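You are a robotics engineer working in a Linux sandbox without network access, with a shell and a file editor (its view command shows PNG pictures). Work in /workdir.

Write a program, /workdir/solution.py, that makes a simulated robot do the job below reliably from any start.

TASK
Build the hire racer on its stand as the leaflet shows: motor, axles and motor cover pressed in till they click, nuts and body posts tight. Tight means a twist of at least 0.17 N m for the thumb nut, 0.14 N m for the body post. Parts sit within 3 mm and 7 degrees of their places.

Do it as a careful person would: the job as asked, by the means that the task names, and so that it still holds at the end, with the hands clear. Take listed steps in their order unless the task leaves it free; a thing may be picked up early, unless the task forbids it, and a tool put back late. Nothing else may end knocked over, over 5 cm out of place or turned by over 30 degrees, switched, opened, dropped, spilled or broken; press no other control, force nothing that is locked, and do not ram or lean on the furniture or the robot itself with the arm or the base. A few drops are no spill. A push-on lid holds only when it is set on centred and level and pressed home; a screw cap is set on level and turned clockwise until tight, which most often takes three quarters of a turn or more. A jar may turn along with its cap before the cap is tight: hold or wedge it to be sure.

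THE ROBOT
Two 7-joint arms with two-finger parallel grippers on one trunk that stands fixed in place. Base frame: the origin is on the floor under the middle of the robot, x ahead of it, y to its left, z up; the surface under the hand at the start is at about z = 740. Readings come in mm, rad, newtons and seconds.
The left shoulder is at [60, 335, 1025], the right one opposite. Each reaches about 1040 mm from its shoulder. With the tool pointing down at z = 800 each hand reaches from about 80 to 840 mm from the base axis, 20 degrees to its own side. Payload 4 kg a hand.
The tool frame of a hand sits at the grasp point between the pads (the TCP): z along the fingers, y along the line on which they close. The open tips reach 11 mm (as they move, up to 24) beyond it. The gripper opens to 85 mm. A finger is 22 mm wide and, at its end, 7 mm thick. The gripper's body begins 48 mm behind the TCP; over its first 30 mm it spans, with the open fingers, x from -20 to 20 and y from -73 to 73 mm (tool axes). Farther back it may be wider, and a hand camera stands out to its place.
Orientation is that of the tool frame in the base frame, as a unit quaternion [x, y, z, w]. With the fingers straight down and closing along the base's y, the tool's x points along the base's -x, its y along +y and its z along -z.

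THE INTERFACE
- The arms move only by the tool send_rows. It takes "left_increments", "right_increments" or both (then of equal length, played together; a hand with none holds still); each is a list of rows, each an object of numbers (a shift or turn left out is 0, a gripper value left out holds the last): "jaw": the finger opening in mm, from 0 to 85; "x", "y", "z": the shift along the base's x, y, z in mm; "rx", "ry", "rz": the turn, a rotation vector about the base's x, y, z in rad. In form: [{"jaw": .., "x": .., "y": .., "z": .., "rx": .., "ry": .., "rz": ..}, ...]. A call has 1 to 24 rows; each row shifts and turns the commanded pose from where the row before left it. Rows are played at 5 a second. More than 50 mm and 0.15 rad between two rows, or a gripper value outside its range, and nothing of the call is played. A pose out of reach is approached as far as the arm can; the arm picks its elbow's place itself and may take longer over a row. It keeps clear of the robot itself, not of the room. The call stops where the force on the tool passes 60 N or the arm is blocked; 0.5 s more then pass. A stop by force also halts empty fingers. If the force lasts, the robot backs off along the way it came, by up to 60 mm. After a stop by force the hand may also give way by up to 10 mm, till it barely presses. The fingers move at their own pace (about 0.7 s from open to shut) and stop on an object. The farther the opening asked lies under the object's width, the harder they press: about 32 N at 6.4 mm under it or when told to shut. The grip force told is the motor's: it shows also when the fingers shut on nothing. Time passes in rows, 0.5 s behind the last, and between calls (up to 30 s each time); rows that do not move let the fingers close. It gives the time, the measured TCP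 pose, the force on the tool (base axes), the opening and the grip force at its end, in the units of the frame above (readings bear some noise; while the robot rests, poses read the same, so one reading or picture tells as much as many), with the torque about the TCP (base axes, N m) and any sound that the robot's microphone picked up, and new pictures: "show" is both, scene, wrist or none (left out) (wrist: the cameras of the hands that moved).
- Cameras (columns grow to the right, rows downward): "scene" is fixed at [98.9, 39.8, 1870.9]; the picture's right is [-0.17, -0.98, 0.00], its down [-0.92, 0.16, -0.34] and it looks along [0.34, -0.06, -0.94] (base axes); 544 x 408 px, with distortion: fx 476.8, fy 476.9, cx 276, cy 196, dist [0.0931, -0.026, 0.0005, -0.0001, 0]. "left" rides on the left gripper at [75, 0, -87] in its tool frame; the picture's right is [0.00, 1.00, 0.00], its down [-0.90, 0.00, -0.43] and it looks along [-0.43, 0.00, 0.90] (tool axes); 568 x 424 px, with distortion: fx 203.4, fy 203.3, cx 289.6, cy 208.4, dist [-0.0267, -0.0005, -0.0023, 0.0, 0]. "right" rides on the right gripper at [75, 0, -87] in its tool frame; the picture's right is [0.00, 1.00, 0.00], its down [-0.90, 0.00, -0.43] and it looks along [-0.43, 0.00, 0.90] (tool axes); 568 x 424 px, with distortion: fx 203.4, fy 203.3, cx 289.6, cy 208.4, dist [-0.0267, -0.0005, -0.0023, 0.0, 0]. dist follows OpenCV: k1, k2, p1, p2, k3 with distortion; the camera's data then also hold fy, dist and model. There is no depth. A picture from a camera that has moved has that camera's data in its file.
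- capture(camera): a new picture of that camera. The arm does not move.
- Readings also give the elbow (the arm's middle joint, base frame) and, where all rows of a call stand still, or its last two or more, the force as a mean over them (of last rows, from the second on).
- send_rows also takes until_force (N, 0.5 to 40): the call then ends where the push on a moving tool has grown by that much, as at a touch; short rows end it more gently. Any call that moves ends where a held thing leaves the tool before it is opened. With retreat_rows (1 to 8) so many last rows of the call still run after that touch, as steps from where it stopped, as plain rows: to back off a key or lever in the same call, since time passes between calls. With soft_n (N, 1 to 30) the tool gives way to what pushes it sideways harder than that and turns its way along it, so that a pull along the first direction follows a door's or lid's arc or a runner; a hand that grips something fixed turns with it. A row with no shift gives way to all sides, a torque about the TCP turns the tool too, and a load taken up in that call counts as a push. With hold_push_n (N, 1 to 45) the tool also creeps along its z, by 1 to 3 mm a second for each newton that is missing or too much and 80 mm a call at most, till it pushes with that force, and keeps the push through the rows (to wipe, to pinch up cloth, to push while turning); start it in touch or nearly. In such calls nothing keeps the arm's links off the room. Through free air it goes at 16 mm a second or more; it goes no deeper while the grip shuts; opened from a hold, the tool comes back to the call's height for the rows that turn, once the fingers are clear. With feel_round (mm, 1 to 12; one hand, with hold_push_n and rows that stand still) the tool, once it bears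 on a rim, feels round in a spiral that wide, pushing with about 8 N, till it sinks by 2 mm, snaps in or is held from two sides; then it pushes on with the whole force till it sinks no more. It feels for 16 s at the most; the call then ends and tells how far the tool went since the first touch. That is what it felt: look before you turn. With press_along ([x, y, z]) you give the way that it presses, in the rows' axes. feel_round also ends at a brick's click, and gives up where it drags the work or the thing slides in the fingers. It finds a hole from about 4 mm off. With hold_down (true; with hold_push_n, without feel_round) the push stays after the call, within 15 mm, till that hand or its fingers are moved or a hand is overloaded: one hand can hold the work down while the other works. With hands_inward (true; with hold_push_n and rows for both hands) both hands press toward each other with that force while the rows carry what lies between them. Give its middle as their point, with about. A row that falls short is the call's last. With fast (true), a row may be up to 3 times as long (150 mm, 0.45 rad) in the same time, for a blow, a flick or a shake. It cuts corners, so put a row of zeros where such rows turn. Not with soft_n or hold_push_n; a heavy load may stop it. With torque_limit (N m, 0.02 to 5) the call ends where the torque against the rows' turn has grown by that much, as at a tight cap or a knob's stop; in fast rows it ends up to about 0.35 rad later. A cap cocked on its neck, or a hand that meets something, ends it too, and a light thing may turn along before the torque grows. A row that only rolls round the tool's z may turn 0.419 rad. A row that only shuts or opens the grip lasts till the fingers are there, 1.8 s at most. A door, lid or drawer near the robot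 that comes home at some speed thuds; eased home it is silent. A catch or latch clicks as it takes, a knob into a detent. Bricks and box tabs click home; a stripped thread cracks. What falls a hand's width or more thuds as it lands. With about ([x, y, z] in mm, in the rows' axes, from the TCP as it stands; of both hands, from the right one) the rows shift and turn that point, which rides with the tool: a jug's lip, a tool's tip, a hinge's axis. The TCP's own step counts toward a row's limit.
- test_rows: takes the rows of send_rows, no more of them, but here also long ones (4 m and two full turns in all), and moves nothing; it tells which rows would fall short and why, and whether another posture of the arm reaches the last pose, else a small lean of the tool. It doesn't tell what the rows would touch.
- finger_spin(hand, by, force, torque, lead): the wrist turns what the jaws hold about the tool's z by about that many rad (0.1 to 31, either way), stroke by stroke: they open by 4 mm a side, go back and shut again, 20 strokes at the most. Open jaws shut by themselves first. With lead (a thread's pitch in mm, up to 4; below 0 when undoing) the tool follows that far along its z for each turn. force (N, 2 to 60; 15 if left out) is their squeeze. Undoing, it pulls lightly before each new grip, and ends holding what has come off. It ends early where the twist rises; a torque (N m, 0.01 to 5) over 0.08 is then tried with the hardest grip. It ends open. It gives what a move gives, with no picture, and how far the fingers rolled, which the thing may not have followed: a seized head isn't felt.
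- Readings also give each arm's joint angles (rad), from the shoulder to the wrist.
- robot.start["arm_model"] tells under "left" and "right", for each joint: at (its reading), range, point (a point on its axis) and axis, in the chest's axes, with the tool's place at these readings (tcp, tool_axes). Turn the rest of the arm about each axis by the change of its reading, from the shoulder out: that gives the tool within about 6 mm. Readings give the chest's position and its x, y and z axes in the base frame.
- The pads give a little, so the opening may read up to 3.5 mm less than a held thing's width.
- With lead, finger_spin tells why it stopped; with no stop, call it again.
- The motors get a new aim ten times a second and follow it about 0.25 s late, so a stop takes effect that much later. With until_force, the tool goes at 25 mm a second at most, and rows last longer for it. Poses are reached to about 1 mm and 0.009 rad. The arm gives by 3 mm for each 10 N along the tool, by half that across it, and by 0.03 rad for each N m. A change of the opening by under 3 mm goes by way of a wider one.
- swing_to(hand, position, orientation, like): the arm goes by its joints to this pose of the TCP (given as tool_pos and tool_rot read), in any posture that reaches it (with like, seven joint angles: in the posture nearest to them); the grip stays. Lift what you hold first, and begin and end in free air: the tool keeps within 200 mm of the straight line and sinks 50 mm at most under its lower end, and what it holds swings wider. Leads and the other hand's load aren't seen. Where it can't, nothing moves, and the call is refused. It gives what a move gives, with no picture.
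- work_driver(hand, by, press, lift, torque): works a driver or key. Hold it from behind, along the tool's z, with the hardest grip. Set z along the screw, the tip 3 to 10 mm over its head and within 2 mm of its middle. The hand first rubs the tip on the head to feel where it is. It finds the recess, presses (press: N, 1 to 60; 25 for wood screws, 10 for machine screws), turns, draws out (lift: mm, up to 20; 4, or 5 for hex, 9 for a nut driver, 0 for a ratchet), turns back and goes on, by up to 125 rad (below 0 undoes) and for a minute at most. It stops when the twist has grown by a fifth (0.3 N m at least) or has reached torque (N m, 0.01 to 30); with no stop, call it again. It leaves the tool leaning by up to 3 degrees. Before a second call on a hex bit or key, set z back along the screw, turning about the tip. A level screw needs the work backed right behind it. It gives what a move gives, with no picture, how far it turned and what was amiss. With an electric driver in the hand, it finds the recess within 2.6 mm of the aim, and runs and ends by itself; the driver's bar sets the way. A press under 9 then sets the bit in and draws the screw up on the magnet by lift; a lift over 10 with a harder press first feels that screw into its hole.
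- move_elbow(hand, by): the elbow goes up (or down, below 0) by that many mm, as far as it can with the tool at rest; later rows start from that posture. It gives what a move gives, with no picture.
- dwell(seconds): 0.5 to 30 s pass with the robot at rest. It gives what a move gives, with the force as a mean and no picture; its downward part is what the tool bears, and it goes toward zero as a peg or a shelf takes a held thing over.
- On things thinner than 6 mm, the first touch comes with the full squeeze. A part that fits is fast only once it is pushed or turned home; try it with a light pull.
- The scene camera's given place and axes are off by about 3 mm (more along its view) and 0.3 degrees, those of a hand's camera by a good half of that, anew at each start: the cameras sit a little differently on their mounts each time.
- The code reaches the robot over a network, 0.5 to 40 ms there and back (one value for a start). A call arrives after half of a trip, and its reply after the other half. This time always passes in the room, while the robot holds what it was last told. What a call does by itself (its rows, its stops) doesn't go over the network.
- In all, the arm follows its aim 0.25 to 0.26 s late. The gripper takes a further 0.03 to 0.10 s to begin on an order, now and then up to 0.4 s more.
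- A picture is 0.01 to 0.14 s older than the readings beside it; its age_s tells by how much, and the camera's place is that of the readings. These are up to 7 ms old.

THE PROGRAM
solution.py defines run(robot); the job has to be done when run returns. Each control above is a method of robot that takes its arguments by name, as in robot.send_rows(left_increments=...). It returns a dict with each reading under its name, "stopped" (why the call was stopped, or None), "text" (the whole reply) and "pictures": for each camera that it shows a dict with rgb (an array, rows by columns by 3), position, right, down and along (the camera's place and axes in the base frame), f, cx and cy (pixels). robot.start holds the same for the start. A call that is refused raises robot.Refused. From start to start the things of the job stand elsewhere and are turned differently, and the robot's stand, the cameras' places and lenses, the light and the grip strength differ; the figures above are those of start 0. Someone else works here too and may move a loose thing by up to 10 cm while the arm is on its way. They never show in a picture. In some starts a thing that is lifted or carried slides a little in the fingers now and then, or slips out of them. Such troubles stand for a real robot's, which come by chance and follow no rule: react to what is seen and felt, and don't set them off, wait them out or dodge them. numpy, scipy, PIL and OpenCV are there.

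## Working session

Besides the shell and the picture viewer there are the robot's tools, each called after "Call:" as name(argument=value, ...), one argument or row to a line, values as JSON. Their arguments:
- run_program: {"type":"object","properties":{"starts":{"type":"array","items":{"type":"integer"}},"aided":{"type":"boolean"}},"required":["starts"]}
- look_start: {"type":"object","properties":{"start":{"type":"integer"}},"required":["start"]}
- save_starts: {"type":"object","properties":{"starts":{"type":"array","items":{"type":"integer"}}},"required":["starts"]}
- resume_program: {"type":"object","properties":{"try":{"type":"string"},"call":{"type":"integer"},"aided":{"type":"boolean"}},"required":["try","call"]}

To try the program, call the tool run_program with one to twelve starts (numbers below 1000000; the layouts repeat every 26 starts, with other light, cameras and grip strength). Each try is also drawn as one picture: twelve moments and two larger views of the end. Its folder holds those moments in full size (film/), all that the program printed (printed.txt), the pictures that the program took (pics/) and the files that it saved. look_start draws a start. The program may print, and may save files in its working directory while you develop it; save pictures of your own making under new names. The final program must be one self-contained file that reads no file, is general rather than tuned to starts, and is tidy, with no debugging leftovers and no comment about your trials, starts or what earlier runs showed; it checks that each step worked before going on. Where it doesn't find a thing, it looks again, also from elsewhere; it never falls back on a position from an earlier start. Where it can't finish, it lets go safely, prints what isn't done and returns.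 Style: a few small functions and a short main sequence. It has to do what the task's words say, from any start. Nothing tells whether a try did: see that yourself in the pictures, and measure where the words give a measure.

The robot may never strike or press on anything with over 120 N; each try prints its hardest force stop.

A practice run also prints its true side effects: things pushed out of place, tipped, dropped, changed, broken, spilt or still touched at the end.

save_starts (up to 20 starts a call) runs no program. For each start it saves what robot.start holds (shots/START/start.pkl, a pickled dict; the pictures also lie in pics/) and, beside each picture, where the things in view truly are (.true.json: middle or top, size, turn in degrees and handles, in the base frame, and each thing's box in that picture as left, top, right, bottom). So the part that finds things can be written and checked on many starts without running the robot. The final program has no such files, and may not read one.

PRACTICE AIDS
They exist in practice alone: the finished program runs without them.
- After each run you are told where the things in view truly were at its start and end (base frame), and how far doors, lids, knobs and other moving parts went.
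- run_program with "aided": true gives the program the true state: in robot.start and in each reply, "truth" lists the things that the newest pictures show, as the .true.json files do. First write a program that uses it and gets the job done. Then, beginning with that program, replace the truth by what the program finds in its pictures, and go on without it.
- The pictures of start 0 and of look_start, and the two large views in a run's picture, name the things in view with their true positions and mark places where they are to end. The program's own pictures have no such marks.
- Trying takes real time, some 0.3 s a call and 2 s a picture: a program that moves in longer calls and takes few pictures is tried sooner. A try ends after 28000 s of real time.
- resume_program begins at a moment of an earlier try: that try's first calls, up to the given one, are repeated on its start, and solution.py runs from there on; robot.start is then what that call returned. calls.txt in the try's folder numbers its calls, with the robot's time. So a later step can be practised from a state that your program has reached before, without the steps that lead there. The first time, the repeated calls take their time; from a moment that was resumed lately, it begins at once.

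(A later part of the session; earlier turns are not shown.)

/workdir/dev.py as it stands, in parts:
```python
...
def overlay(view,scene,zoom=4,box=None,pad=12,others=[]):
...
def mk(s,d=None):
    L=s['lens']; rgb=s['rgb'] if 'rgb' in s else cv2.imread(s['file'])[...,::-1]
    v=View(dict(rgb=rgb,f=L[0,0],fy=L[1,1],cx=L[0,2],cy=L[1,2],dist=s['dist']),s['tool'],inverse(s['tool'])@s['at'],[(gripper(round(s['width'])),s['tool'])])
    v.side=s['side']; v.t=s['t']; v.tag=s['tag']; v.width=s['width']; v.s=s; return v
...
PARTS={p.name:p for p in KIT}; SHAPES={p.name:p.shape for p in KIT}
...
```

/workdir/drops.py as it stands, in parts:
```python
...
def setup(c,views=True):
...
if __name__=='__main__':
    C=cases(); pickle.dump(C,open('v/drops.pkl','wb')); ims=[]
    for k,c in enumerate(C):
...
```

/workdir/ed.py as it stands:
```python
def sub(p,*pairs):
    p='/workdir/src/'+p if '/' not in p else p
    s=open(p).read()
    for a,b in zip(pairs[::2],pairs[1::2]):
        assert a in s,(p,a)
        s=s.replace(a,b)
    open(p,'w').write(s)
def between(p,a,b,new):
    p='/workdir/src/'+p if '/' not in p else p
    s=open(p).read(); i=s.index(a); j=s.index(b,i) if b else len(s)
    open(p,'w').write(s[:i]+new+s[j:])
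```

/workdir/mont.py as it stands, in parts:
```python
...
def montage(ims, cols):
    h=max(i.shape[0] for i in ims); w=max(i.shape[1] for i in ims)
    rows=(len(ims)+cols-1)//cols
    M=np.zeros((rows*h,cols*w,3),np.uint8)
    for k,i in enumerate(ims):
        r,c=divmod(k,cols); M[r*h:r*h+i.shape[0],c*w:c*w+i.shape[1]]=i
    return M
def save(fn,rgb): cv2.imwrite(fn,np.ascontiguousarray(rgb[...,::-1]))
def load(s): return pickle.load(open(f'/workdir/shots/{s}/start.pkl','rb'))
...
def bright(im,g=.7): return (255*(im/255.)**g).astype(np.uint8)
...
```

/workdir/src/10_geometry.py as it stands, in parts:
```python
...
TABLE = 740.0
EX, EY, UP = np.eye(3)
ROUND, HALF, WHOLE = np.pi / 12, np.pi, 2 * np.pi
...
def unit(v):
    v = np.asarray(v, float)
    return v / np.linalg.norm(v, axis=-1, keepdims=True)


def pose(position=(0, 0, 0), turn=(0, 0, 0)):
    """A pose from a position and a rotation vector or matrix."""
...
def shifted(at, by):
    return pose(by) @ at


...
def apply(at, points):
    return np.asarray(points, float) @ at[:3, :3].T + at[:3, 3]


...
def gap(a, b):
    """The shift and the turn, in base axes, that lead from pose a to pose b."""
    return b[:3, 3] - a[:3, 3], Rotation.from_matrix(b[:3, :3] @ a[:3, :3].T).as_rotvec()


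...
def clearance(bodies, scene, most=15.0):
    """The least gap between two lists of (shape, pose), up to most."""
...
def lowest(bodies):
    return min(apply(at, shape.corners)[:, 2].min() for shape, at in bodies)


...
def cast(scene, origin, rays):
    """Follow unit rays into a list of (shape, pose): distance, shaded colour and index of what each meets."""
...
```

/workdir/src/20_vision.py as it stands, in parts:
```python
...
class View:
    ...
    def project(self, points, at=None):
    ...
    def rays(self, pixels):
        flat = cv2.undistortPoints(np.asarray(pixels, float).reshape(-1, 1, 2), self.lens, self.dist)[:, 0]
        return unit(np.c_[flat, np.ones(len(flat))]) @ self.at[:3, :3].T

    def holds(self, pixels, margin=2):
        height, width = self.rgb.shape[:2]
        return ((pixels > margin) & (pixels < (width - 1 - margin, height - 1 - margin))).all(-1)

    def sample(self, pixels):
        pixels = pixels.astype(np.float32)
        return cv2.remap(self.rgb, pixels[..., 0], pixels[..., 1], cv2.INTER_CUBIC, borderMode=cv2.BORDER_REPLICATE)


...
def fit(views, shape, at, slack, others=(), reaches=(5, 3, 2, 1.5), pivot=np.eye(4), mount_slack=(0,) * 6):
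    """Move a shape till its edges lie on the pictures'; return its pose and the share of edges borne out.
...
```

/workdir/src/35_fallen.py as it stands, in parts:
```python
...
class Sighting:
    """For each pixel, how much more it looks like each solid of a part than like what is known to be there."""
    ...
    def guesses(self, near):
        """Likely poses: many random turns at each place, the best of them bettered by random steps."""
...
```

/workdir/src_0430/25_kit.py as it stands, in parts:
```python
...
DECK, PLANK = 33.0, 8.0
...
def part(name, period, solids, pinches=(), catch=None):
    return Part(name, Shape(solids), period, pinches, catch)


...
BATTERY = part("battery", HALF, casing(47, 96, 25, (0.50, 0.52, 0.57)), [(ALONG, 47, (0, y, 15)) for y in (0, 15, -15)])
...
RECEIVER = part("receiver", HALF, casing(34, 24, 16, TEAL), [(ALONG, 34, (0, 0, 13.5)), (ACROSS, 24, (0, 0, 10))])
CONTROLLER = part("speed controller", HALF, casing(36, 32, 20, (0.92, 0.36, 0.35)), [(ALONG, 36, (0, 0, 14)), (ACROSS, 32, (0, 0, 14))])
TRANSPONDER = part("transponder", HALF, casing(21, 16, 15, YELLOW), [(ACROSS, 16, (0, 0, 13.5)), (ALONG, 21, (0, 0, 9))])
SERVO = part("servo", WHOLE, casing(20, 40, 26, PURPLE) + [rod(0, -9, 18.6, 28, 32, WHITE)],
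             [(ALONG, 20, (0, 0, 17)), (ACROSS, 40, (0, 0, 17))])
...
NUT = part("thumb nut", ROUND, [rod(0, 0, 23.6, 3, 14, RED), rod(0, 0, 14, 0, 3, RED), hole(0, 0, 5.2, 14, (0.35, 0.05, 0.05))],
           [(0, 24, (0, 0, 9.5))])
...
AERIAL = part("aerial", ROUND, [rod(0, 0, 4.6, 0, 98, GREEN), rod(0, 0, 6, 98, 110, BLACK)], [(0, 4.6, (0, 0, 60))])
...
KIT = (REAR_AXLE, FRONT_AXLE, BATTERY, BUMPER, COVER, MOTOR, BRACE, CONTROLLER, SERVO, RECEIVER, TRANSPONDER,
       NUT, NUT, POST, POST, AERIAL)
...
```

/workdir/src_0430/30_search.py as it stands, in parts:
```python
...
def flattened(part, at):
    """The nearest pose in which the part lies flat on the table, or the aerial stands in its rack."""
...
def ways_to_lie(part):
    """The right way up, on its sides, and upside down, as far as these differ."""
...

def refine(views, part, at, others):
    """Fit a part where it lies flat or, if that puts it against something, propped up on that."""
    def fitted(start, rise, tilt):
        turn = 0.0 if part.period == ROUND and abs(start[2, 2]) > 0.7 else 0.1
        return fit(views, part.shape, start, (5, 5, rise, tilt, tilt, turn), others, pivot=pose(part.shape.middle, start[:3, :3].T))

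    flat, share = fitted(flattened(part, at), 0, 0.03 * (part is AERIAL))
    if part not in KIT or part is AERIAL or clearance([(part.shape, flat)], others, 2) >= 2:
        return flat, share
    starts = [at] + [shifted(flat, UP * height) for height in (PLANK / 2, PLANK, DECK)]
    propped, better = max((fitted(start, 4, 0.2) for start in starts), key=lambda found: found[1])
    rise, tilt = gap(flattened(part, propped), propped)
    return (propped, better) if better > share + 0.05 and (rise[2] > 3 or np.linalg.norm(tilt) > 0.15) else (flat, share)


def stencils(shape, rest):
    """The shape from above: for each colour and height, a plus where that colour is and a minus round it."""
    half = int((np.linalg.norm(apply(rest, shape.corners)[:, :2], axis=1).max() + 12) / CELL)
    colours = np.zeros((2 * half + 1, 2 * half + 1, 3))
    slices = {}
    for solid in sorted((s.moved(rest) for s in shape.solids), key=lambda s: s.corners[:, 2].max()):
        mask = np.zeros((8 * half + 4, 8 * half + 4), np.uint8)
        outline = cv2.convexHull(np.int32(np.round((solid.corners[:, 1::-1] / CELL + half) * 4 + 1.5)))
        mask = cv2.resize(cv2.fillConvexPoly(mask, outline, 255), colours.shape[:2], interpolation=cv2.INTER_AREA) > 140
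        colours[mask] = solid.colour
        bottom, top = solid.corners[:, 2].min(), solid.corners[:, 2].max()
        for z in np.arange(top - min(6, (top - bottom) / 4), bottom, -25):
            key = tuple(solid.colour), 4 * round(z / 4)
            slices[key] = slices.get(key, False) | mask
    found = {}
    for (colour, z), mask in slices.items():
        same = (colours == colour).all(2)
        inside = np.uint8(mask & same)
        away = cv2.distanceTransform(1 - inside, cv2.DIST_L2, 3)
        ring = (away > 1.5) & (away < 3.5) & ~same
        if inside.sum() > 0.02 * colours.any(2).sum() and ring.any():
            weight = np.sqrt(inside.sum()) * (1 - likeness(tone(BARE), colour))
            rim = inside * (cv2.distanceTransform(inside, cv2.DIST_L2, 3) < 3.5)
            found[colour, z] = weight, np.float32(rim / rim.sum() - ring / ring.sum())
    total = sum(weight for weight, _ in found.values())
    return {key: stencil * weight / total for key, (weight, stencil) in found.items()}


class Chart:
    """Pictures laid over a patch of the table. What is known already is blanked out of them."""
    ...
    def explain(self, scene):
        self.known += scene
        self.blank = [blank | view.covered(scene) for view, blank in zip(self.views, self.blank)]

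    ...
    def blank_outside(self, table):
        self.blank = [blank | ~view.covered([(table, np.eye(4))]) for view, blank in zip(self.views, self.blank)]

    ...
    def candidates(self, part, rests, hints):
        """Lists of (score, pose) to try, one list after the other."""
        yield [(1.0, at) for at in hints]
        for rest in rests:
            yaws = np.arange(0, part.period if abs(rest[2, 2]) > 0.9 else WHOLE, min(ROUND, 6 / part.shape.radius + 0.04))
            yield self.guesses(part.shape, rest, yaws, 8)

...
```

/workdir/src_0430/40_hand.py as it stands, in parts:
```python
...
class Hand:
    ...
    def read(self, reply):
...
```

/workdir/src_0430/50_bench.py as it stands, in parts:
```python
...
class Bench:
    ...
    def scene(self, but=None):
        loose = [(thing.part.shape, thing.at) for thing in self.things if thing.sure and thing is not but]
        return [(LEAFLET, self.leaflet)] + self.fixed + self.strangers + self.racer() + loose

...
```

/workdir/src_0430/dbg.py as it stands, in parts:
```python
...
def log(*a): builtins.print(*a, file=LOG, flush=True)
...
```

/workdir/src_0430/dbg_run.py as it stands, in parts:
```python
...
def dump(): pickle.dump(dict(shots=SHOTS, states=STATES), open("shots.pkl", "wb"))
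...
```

View /workdir/v/a.png

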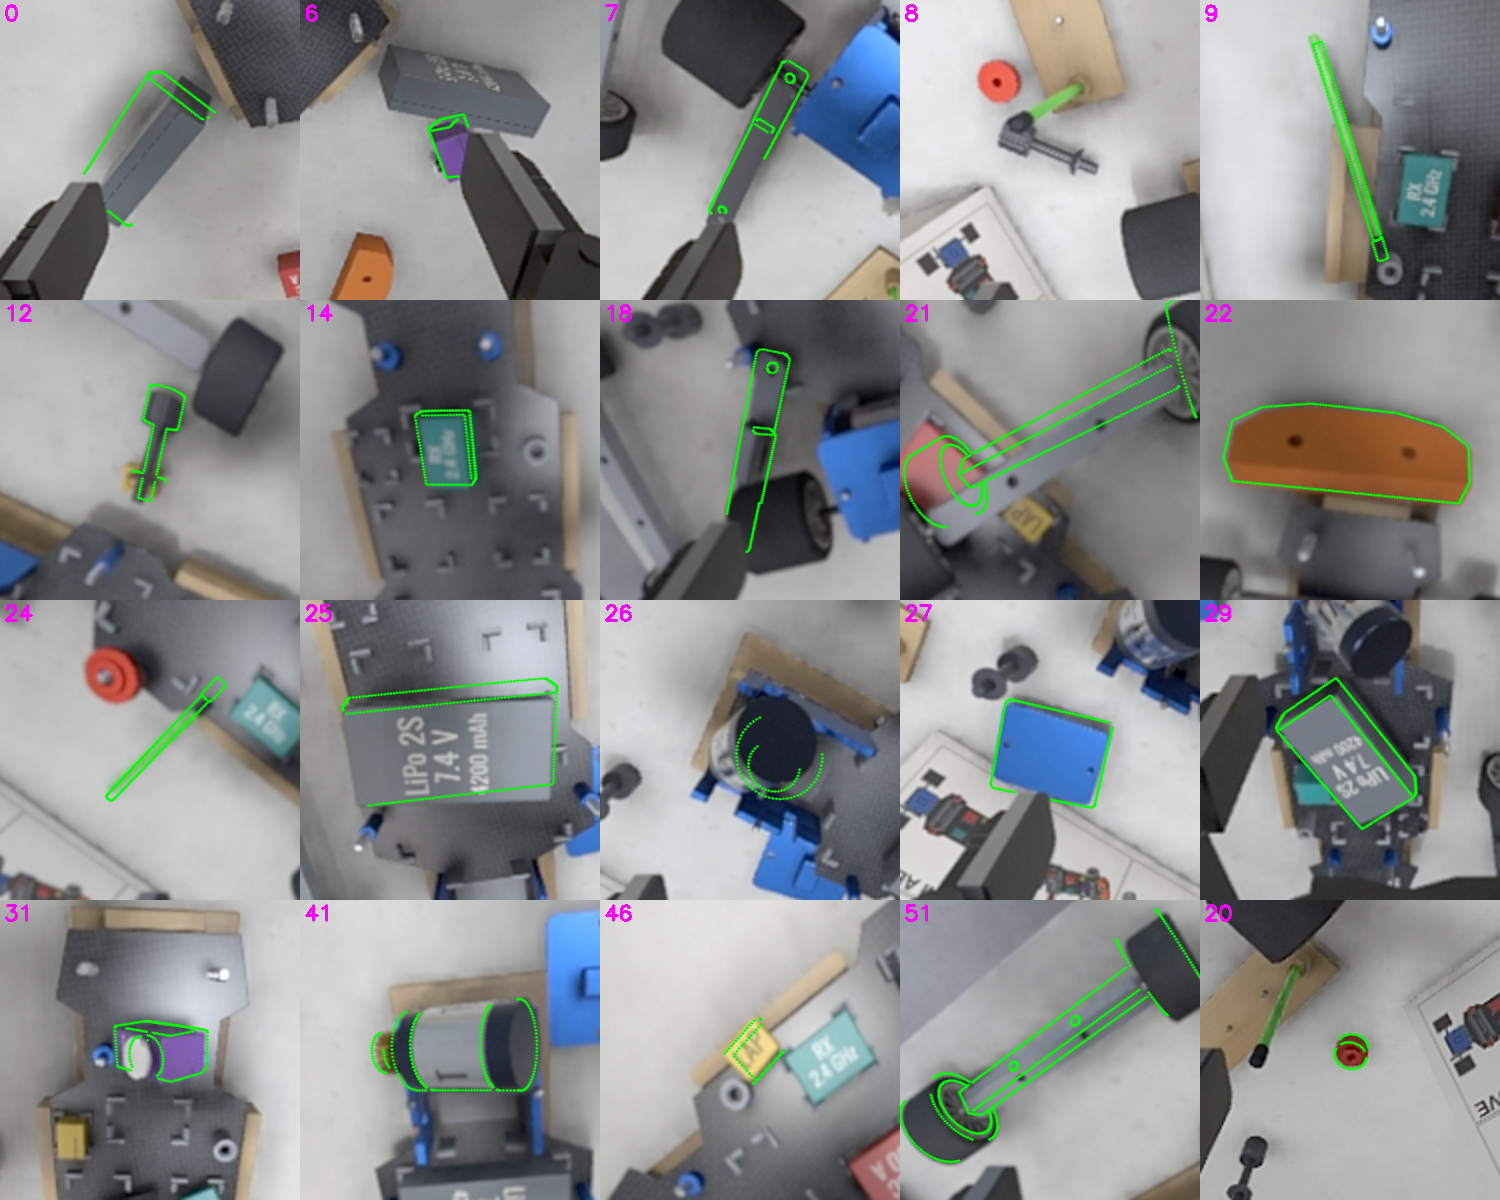

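```bash
cd /workdir && export OMP_NUM_THREADS=1 && python3 - <<'E'
from ed import *
between('30_search.py','def refine(','def stencils(','''def refine(views, part, at, others):
    """Fit a part where it lies flat or, if that puts it against something or far from this pose, propped up."""
    def fitted(start, rise, tilt):
        turn = 0.0 if part.period == ROUND and abs(start[2, 2]) > 0.7 else 0.1
        return fit(views, part.shape, start, (5, 5, rise, tilt, tilt, turn), others, pivot=pose(part.shape.middle, start[:3, :3].T))

    def off_flat(at):
        rise, tilt = gap(flattened(part, at), at)
        return rise[2] > 3 or np.linalg.norm(tilt) > 0.15

    flat, share = fitted(flattened(part, at), 0, 0.03 * (part is AERIAL))
    touches = part in KIT and part is not AERIAL and clearance([(part.shape, flat)], others, 2) < 2
    starts = [at] * (touches or off_flat(at)) + [shifted(flat, UP * height) for height in (PLANK / 2, PLANK, DECK)] * touches
    propped, better = max((fitted(start, 4, 0.2) for start in starts), key=lambda found: found[1], default=(flat, share))
    return (propped, better) if better > share + 0.05 and off_flat(propped) else (flat, share)


''')
sub('30_search.py','''    starts = [at] * (touches or off_flat(at)) + [shifted(flat, UP * height) for height in (PLANK / 2, PLANK, DECK)] * touches
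''','''    starts = [at] + [shifted(flat, UP * height) for height in (PLANK / 2, PLANK, DECK)] if touches else [at] if off_flat(at) else []
''')
s=open('src/35_fallen.py').read()
s+='''

def distinct(shape, poses):
    """The poses without those that nearly repeat an earlier one."""
    kept = []
    for at in poses:
        if all(np.abs(apply(at, shape.corners) - apply(other, shape.corners)).max() > shape.radius / 3 for other in kept):
            kept.append(at)
    return kept


def rolled(shape, at):
    """The shape at the same spot, turned by quarters about each of its axes."""
    return [at @ pose(shape.middle, axis * quarters * HALF / 2) @ pose(-shape.middle) for axis in np.eye(3) for quarters in (1, 2, 3)]


def find_fallen(views, part, near, scene, table):
    """The pose of a part that may lie any way up, on the table or on something else; or None."""
    shape, sighting = part.shape, Sighting(views, part.shape, scene, table)
    chart = Chart(views, near[:2] - 260, near[:2] + 260)
    chart.blank_outside(table)
    chart.explain(scene[:1])

    def merit(found):
        at, share = found
        sunk = -clearance([(shape, at)], scene[1:], min(0, lowest([(shape, at)]) - TABLE))
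        return max(0, share - 0.02 * sunk) ** 2 * sighting.score(at)

    def fitted(starts):
        return [fit(views, shape, at, (6, 6, 6, 0.25, 0.25, 0.25), scene, (7, 5, 3, 2, 1.5), pose(shape.middle)) for at in starts]

    lying = [at for guesses in chart.candidates(part, ways_to_lie(part) + [shifted(ways_to_lie(part)[0], UP * (DECK + 7))], ()) for _, at in guesses]
    found = fitted(distinct(shape, sighting.guesses(near))[:8] + sorted(lying, key=sighting.score)[-8:])
    for _ in range(2):
        found += fitted(rolled(shape, max(found, key=merit)[0]))
    at, share = max((refine(views, part, at, scene) for at, _ in sorted(found, key=merit)[-8:]), key=merit)
    return at if share > 0.3 and sighting.score(at) > 0.1 else None, share, sighting.score(at)
'''
open('src/35_fallen.py','w').write(s)
E
cat > t13.py <<'E'
from drops import *
C=pickle.load(open('v/drops.pkl','rb'))
ims=[]
try: OUT=pickle.load(open('v/found.pkl','rb'))
except Exception: OUT={}
for k in map(int,sys.argv[2:]):
    b,thing,V,t=setup(C[k]); t0=time.time(); part=thing.part
    at,share,score=find_fallen(V,part,thing.at[:3,3],b.scene(),b.table); pickle.dump(at,open(f'v/found{k}.pkl','wb'))
    print(k,part.name,round(time.time()-t0),at is not None and ((apply(at,part.shape.middle)-t['centre']).round(),round(np.degrees(np.arccos(at[2,2])))),t['tilt'],'share %.2f score %.2f'%(share,score),flush=True)
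    v=min(V,key=lambda v:np.linalg.norm(v.project(np.array([t['centre']]))[0]-(284,170))); c=v.project(np.array([t['centre']]))[0].astype(int).clip(75,340)
    im=overlay(v,[(part.shape,at if at is not None else pose())],300,(max(0,c[0]-75),max(0,c[1]-75),c[0]+75,c[1]+75)); im=np.ascontiguousarray(im); cv2.putText(im,str(k),(4,20),0,.7,(255,0,255),2); ims.append(im)
save(f'v/{sys.argv[1]}.png',montage(ims,5))
E
(python3 t13.py a $(seq 0 26) > v/o1.txt 2>&1 & python3 t13.py b $(seq 27 53) > v/o2.txt 2>&1; wait); cat v/o1.txt v/o2.txt
```

```text
0 battery 7 (array([0., 0., 0.]), 90) 90 share 0.77 score 0.88
/workdir/t13.py:9: RuntimeWarning: invalid value encountered in arccos
  print(k,part.name,round(time.time()-t0),at is not None and ((apply(at,part.shape.middle)-t['centre']).round(),round(np.degrees(np.arccos(at[2,2])))),t['tilt'],'share %.2f score %.2f'%(share,score),flush=True)
Traceback (most recent call last):
  File "/workdir/t13.py", line 9, in <module>
    print(k,part.name,round(time.time()-t0),at is not None and ((apply(at,part.shape.middle)-t['centre']).round(),round(np.degrees(np.arccos(at[2,2])))),t['tilt'],'share %.2f score %.2f'%(share,score),flush=True)
                                                                                                                  ~~~~~^^^^^^^^^^^^^^^^^^^^^^^^^^^^^^^^
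ValueError: cannot convert float NaN to integer
27 motor cover 8 (array([0., 0., 0.]), 180) 180 share 0.89 score 1.67
28 receiver 5 (array([ 0., -0., -0.]), 0) 180 share 0.85 score 1.95
29 battery 9 (array([ 1., -1.,  1.]), 172) 6 share 0.84 score 0.75
30 transponder 5 (array([ 0.,  1., -2.]), 14) 90 share 0.79 score 1.37
31 servo 8 (array([ 1.,  0., -1.]), 57) 54 share 0.61 score 1.01
32 battery brace 7 (array([ 1., -0.,  0.]), 0) 0 share 0.80 score 1.75
33 thumb nut 5 (array([1., 0., 0.]), 0) 0 share 1.00 score 1.48
34 thumb nut 4 (array([0., 1., 0.]), 0) 0 share 0.99 score 1.67
35 servo 5 (array([ 0., -3., -1.]), 85) 0 share 0.52 score 0.49
36 bumper 6 (array([ 0., -0.,  0.]), 180) 0 share 1.00 score 2.09
/workdir/t13.py:9: RuntimeWarning: invalid value encountered in arccos
  print(k,part.name,round(time.time()-t0),at is not None and ((apply(at,part.shape.middle)-t['centre']).round(),round(np.degrees(np.arccos(at[2,2])))),t['tilt'],'share %.2f score %.2f'%(share,score),flush=True)
Traceback (most recent call last):
  File "/workdir/t13.py", line 9, in <module>
    print(k,part.name,round(time.time()-t0),at is not None and ((apply(at,part.shape.middle)-t['centre']).round(),round(np.degrees(np.arccos(at[2,2])))),t['tilt'],'share %.2f score %.2f'%(share,score),flush=True)
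                                                                                                                  ~~~~~^^^^^^^^^^^^^^^^^^^^^^^^^^^^^^^^
ValueError: cannot convert float NaN to integer
```

```bash
cd /workdir && export OMP_NUM_THREADS=1 && sed -i 's/np.arccos(at\[2,2\])/np.arccos(np.clip(at[2,2],-1,1))/' t13.py && (python3 t13.py a $(seq 0 26) > v/o1.txt 2>&1 & python3 t13.py b $(seq 27 53) > v/o2.txt 2>&1; wait); cat v/o1.txt v/o2.txt | sed 's/array//'
```

```text
0 battery 7 (([0., 0., 0.]), 90) 90 share 0.77 score 0.88
1 motor 8 (([-0., -0., -0.]), 180) 96 share 0.83 score 0.48
2 battery brace 7 (([-0., -0.,  0.]), 0) 0 share 0.84 score 1.37
3 motor cover 7 (([-0., -0.,  0.]), 13) 12 share 0.88 score 1.55
4 receiver 4 (([ 0., -1., -0.]), 0) 0 share 0.89 score 1.87
5 speed controller 6 (([-0., -0., -0.]), 0) 0 share 0.81 score 1.62
6 servo 6 (([ 1., -1.,  0.]), 90) 90 share 0.82 score 0.94
7 battery brace 8 (([0., 1., 0.]), 180) 180 share 0.91 score 0.81
8 body post 5 (([-0.,  0., -0.]), 90) 92 share 0.89 score 0.95
9 aerial 5 (([-1.,  2., -1.]), 90) 89 share 0.88 score 1.36
10 battery 6 (([ 0., -1.,  0.]), 90) 90 share 0.78 score 1.10
11 motor 9 (([ 0.,  0., -0.]), 180) 175 share 0.82 score 0.46
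12 body post 7 (([-1.,  0., -0.]), 71) 72 share 0.88 score 1.20
13 motor cover 6 (([-0.,  0.,  0.]), 0) 0 share 0.85 score 1.39
14 receiver 6 (([-0., -0., -2.]), 22) 20 share 0.79 score 1.74
15 speed controller 4 (([ 0., -1.,  0.]), 90) 90 share 0.88 score 1.22
16 transponder 4 (([-0.,  1., -0.]), 11) 0 share 0.98 score 1.62
17 servo 6 False 90 share 0.28 score -0.16
18 battery brace 9 (([-0.,  0., -2.]), 133) 27 share 0.70 score 0.49
19 thumb nut 4 (([-0., -1.,  0.]), 180) 0 share 0.92 score 1.66
20 thumb nut 4 (([-0., -0.,  0.]), 180) 180 share 0.92 score 1.58
21 front axle 15 (([0., 1., 0.]), 16) 17 share 0.84 score 0.87
22 bumper 7 (([-0.,  0., -1.]), 135) 44 share 0.88 score 2.03
23 body post 5 (([0., 1., 0.]), 0) 0 share 0.78 score 1.06
24 aerial 6 (([-2.,  1.,  0.]), 71) 70 share 0.84 score 1.00
25 battery 9 (([-0.,  0.,  2.]), 176) 0 share 0.68 score 0.49
26 motor 11 (([ 1.,  0., -0.]), 85) 64 share 0.77 score 0.32
27 motor cover 8 (([0., 0., 0.]), 180) 180 share 0.89 score 1.67
28 receiver 5 (([ 0., -0., -0.]), 0) 180 share 0.85 score 1.95
29 battery 8 (([ 1., -1.,  1.]), 172) 6 share 0.84 score 0.75
30 transponder 4 (([ 0.,  1., -2.]), 14) 90 share 0.79 score 1.37
31 servo 8 (([ 1.,  0., -1.]), 57) 54 share 0.61 score 1.01
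32 battery brace 7 (([ 1., -0.,  0.]), 0) 0 share 0.80 score 1.75
33 thumb nut 4 (([1., 0., 0.]), 0) 0 share 1.00 score 1.48
34 thumb nut 4 (([0., 1., 0.]), 0) 0 share 0.99 score 1.67
35 servo 5 (([ 0., -3., -1.]), 85) 0 share 0.52 score 0.49
36 bumper 6 (([ 0., -0.,  0.]), 180) 0 share 1.00 score 2.09
37 body post 5 (([0., 0., 0.]), 0) 0 share 0.90 score 0.95
38 body post 5 (([ 0.,  1., -0.]), 90) 92 share 0.90 score 0.88
39 aerial 5 (([0., 1., 0.]), 90) 90 share 0.88 score 1.51
40 battery 6 (([-0., -1.,  0.]), 0) 0 share 0.67 score 0.84
41 motor 10 (([ 1., -1., -1.]), 126) 37 share 0.85 score 0.53
42 motor cover 6 (([ 0., -0.,  0.]), 0) 0 share 0.92 score 1.58
43 motor cover 7 (([ 0., -0.,  0.]), 0) 0 share 0.89 score 1.52
44 receiver 4 (([ 0., -0., -0.]), 0) 0 share 0.70 score 1.70
45 speed controller 5 (([ 0., -0., -0.]), 0) 0 share 0.73 score 1.48
46 transponder 6 (([ 0., -1., -0.]), 4) 5 share 0.82 score 0.66
47 servo 6 (([ 1., -1.,  0.]), 0) 0 share 0.51 score 0.53
48 battery brace 8 (([ 1., -0.,  0.]), 0) 0 share 0.71 score 1.52
49 thumb nut 4 (([1., 0., 0.]), 0) 0 share 0.89 score 1.58
50 thumb nut 4 (([ 0., -0.,  0.]), 180) 180 share 0.80 score 1.46
51 front axle 12 (([-0.,  0.,  0.]), 21) 22 share 0.70 score 1.26
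52 bumper 6 (([ 1., -1.,  0.]), 180) 0 share 0.96 score 2.05
53 aerial 5 (([0., 0., 0.]), 90) 90 share 0.88 score 1.46
```

```bash
cd /workdir && export OMP_NUM_THREADS=1 && cat > t14.py <<'E'
from drops import *
C=pickle.load(open('v/drops.pkl','rb')); ims=[]
for k in map(int,sys.argv[1:]):
    b,thing,V,t=setup(C[k]); V+=[mk(s) for s in C[k]['close']]; row=[]
    for v in V:
        c=v.project(np.array([t['centre']]))[0]; r=int(203*thing.part.shape.radius*1.15/np.linalg.norm(v.at[:3,3]-t['centre']))+3
        im=bright(cv2.resize(cv2.getRectSubPix(v.rgb.clip(0,255).astype(np.uint8),(2*r,2*r),tuple(c)),(180,180),interpolation=cv2.INTER_CUBIC)); im=np.ascontiguousarray(im)
        cv2.putText(im,f"{k} {t['tilt']}",(4,14),0,.5,(255,0,255),1); row.append(im)
    ims+=row+[np.zeros((180,180,3),np.uint8)]*(5-len(row))
save('v/a.png',montage(ims,10))
E
python3 t14.py 19 20 33 50 49 34 28 44 30 16 35 47 18 6 15 25
```

```text
(no output)
```

View /workdir/v/a.png

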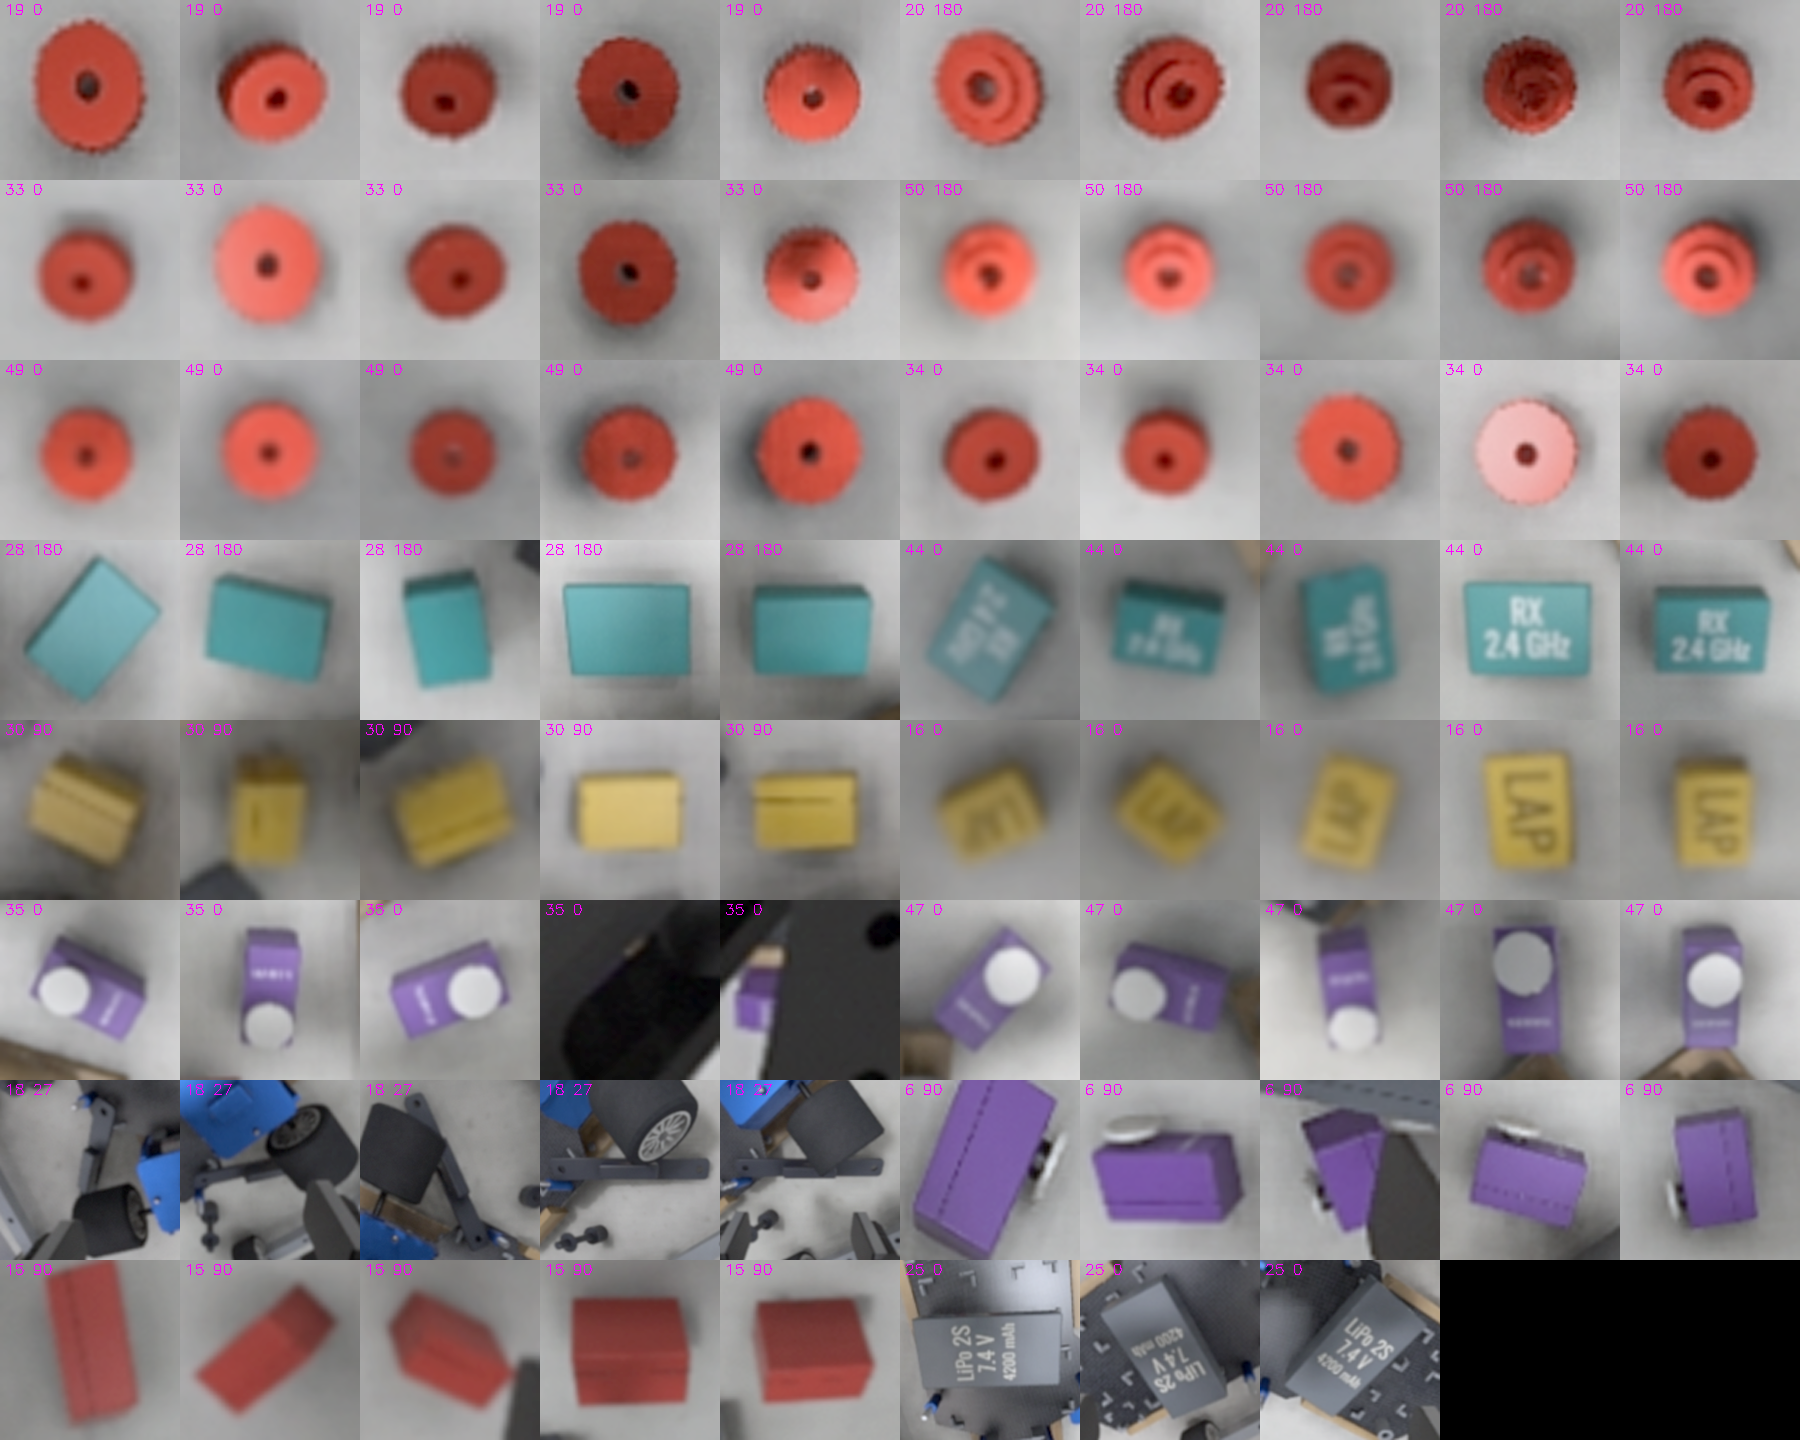

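```bash
cd /workdir && export OMP_NUM_THREADS=1 && cat > t15.py <<'E'
from drops import *
C=pickle.load(open('v/drops.pkl','rb'))
def marked_face(part):
    grid=np.mgrid[-1:1:21j,-1:1:21j].reshape(2,-1).T
    if part is NUT:
        grid=grid[np.abs(np.hypot(*grid.T)-0.77)<0.23]
        return np.c_[grid*9.5,np.zeros(len(grid))],-UP
    top=part.shape.solids[1].high
    return np.c_[grid*(top[:,:2].max(0)-3),np.full(len(grid),top[0,2])],UP
def tex(view,part,at):
    P,n=marked_face(part); W=apply(at,P); cos=unit(view.at[:3,3]-W.mean(0))@at[:3,:3]@n
    px=view.project(W)
    if cos<.3 or not view.holds(px).all() or (cast(view.cover,view.at[:3,3],view.rays(px))[2]>=0).any(): return None
    s=np.log(view.sample(px[None])[0].mean(1)+10); A=np.c_[P[:,:2],np.ones(len(P))]
    r=s-A@np.linalg.lstsq(A,s,rcond=None)[0]
    return f"{100*r.std():.0f}/{100*np.percentile(abs(r),75):.0f}({cos:.1f})"
for k,c in enumerate(C):
    part=PARTS[c['name']]
    if part not in (BATTERY,RECEIVER,CONTROLLER,TRANSPONDER,SERVO,NUT): continue
    at=pickle.load(open(f'v/found{k}.pkl','rb'))
    if at is None: continue
    b,thing,V,t=setup(c); V+=[mk(s) for s in c['close']]
    at,sh=refine(V,part,at,b.scene()); out=[]
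    for q in [at]+rolled(part.shape,at)[:6]:
        q,s2=refine(V,part,q,b.scene())
        if s2>.7*sh: out.append(f"\n     tilt {np.degrees(np.arccos(np.clip(q[2,2],-1,1))):.0f} share {s2:.2f}: "+' '.join(filter(None,(tex(v,part,q) for v in V))))
    print(k,part.name,t['tilt'],''.join(o for o in out if not o.endswith(': ')))
E
python3 t15.py
```

```text
0 battery 90 
4 receiver 0 
     tilt 0 share 0.91: 22/25(1.0) 21/25(0.9) 21/25(0.8) 22/21(1.0) 23/25(0.9)
5 speed controller 0 
     tilt 0 share 0.78: 19/18(0.9) 23/26(0.8) 25/25(1.0) 17/15(1.0) 26/26(0.9)
6 servo 90 
     tilt 90 share 0.80: 38/40(0.4)
10 battery 90 
     tilt 90 share 0.78: 14/14(0.5) 12/14(0.3)
14 receiver 20 
     tilt 22 share 0.79: 17/19(0.8) 17/22(0.6) 18/22(0.9) 20/23(0.9) 18/20(0.7)
     tilt 74 share 0.60: 5/5(0.4) 17/16(0.6) 8/6(0.5)
15 speed controller 90 
     tilt 90 share 0.82: 4/3(0.3) 2/3(0.6) 3/3(0.7)
     tilt 90 share 0.82: 4/3(0.3) 2/3(0.6) 3/3(0.7)
16 transponder 0 
     tilt 0 share 0.78: 8/10(0.9) 9/11(0.9) 10/12(1.0) 12/15(1.0) 9/11(0.9)
19 thumb nut 0 
     tilt 180 share 0.74: 1/1(1.0) 2/2(0.9) 10/7(0.8) 4/5(1.0) 6/7(0.9)
20 thumb nut 180 
     tilt 180 share 0.90: 10/11(1.0) 21/24(0.9) 28/36(0.8) 16/18(0.9) 20/22(0.9)
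25 battery 0 
     tilt 2 share 0.80: 16/20(1.0) 22/25(0.9) 19/17(0.9)
     tilt 2 share 0.80: 16/20(1.0) 22/25(0.9) 19/17(0.9)
28 receiver 180 
     tilt 0 share 0.80: 2/2(1.0) 1/1(0.9) 1/1(0.9) 2/2(1.0) 2/3(0.9)
29 battery 6 
     tilt 6 share 0.77: 18/13(0.7) 15/9(0.9) 17/11(0.8)
     tilt 6 share 0.77: 18/13(0.7) 15/9(0.9) 17/11(0.8)
30 transponder 90 
     tilt 0 share 0.74: 5/5(0.9) 5/4(0.9) 5/5(1.0) 1/1(1.0) 7/6(1.0)
     tilt 90 share 0.87: 5/6(0.3)
31 servo 54 
     tilt 55 share 0.65: 47/53(0.5) 42/47(0.7) 43/47(0.7)
33 thumb nut 0 
     tilt 180 share 0.75: 3/2(0.9) 1/1(1.0) 3/2(0.9) 3/3(1.0) 13/16(0.9)
     tilt 180 share 0.75: 3/2(0.9) 1/1(1.0) 3/2(0.9) 3/3(1.0) 13/16(0.9)
34 thumb nut 0 
     tilt 180 share 0.70: 8/6(0.9) 9/8(0.8) 2/2(1.0) 1/1(1.0) 8/5(0.9)
     tilt 180 share 0.70: 8/6(0.9) 9/8(0.8) 2/2(1.0) 1/1(1.0) 8/5(0.9)
35 servo 0 
     tilt 85 share 0.47: 5/5(0.4)
     tilt 80 share 0.46: 9/7(0.4)
     tilt 0 share 0.70: 21/24(0.9) 24/26(0.9) 21/24(1.0)
40 battery 0 
     tilt 0 share 0.78: 12/10(1.0) 17/12(0.9) 17/18(1.0) 18/20(1.0)
44 receiver 0 
     tilt 0 share 0.75: 11/13(1.0) 16/18(0.9) 17/20(0.9) 16/19(1.0) 16/19(0.9)
45 speed controller 0 
     tilt 0 share 0.72: 11/13(0.9) 20/23(0.8) 20/22(1.0) 16/17(1.0) 22/25(0.9)
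46 transponder 5 
     tilt 3 share 0.84: 9/11(0.9) 11/14(1.0) 9/10(0.8)
     tilt 93 share 0.65: 10/12(0.4)
47 servo 0 
     tilt 0 share 0.41: 19/21(1.0) 22/24(0.9) 20/23(0.9) 21/21(1.0) 24/23(0.9)
     tilt 90 share 0.32: 13/16(0.4)
49 thumb nut 0 
50 thumb nut 180 
     tilt 180 share 0.77: 7/8(1.0) 7/6(0.9) 6/6(1.0) 13/15(0.9) 12/12(0.9)
```

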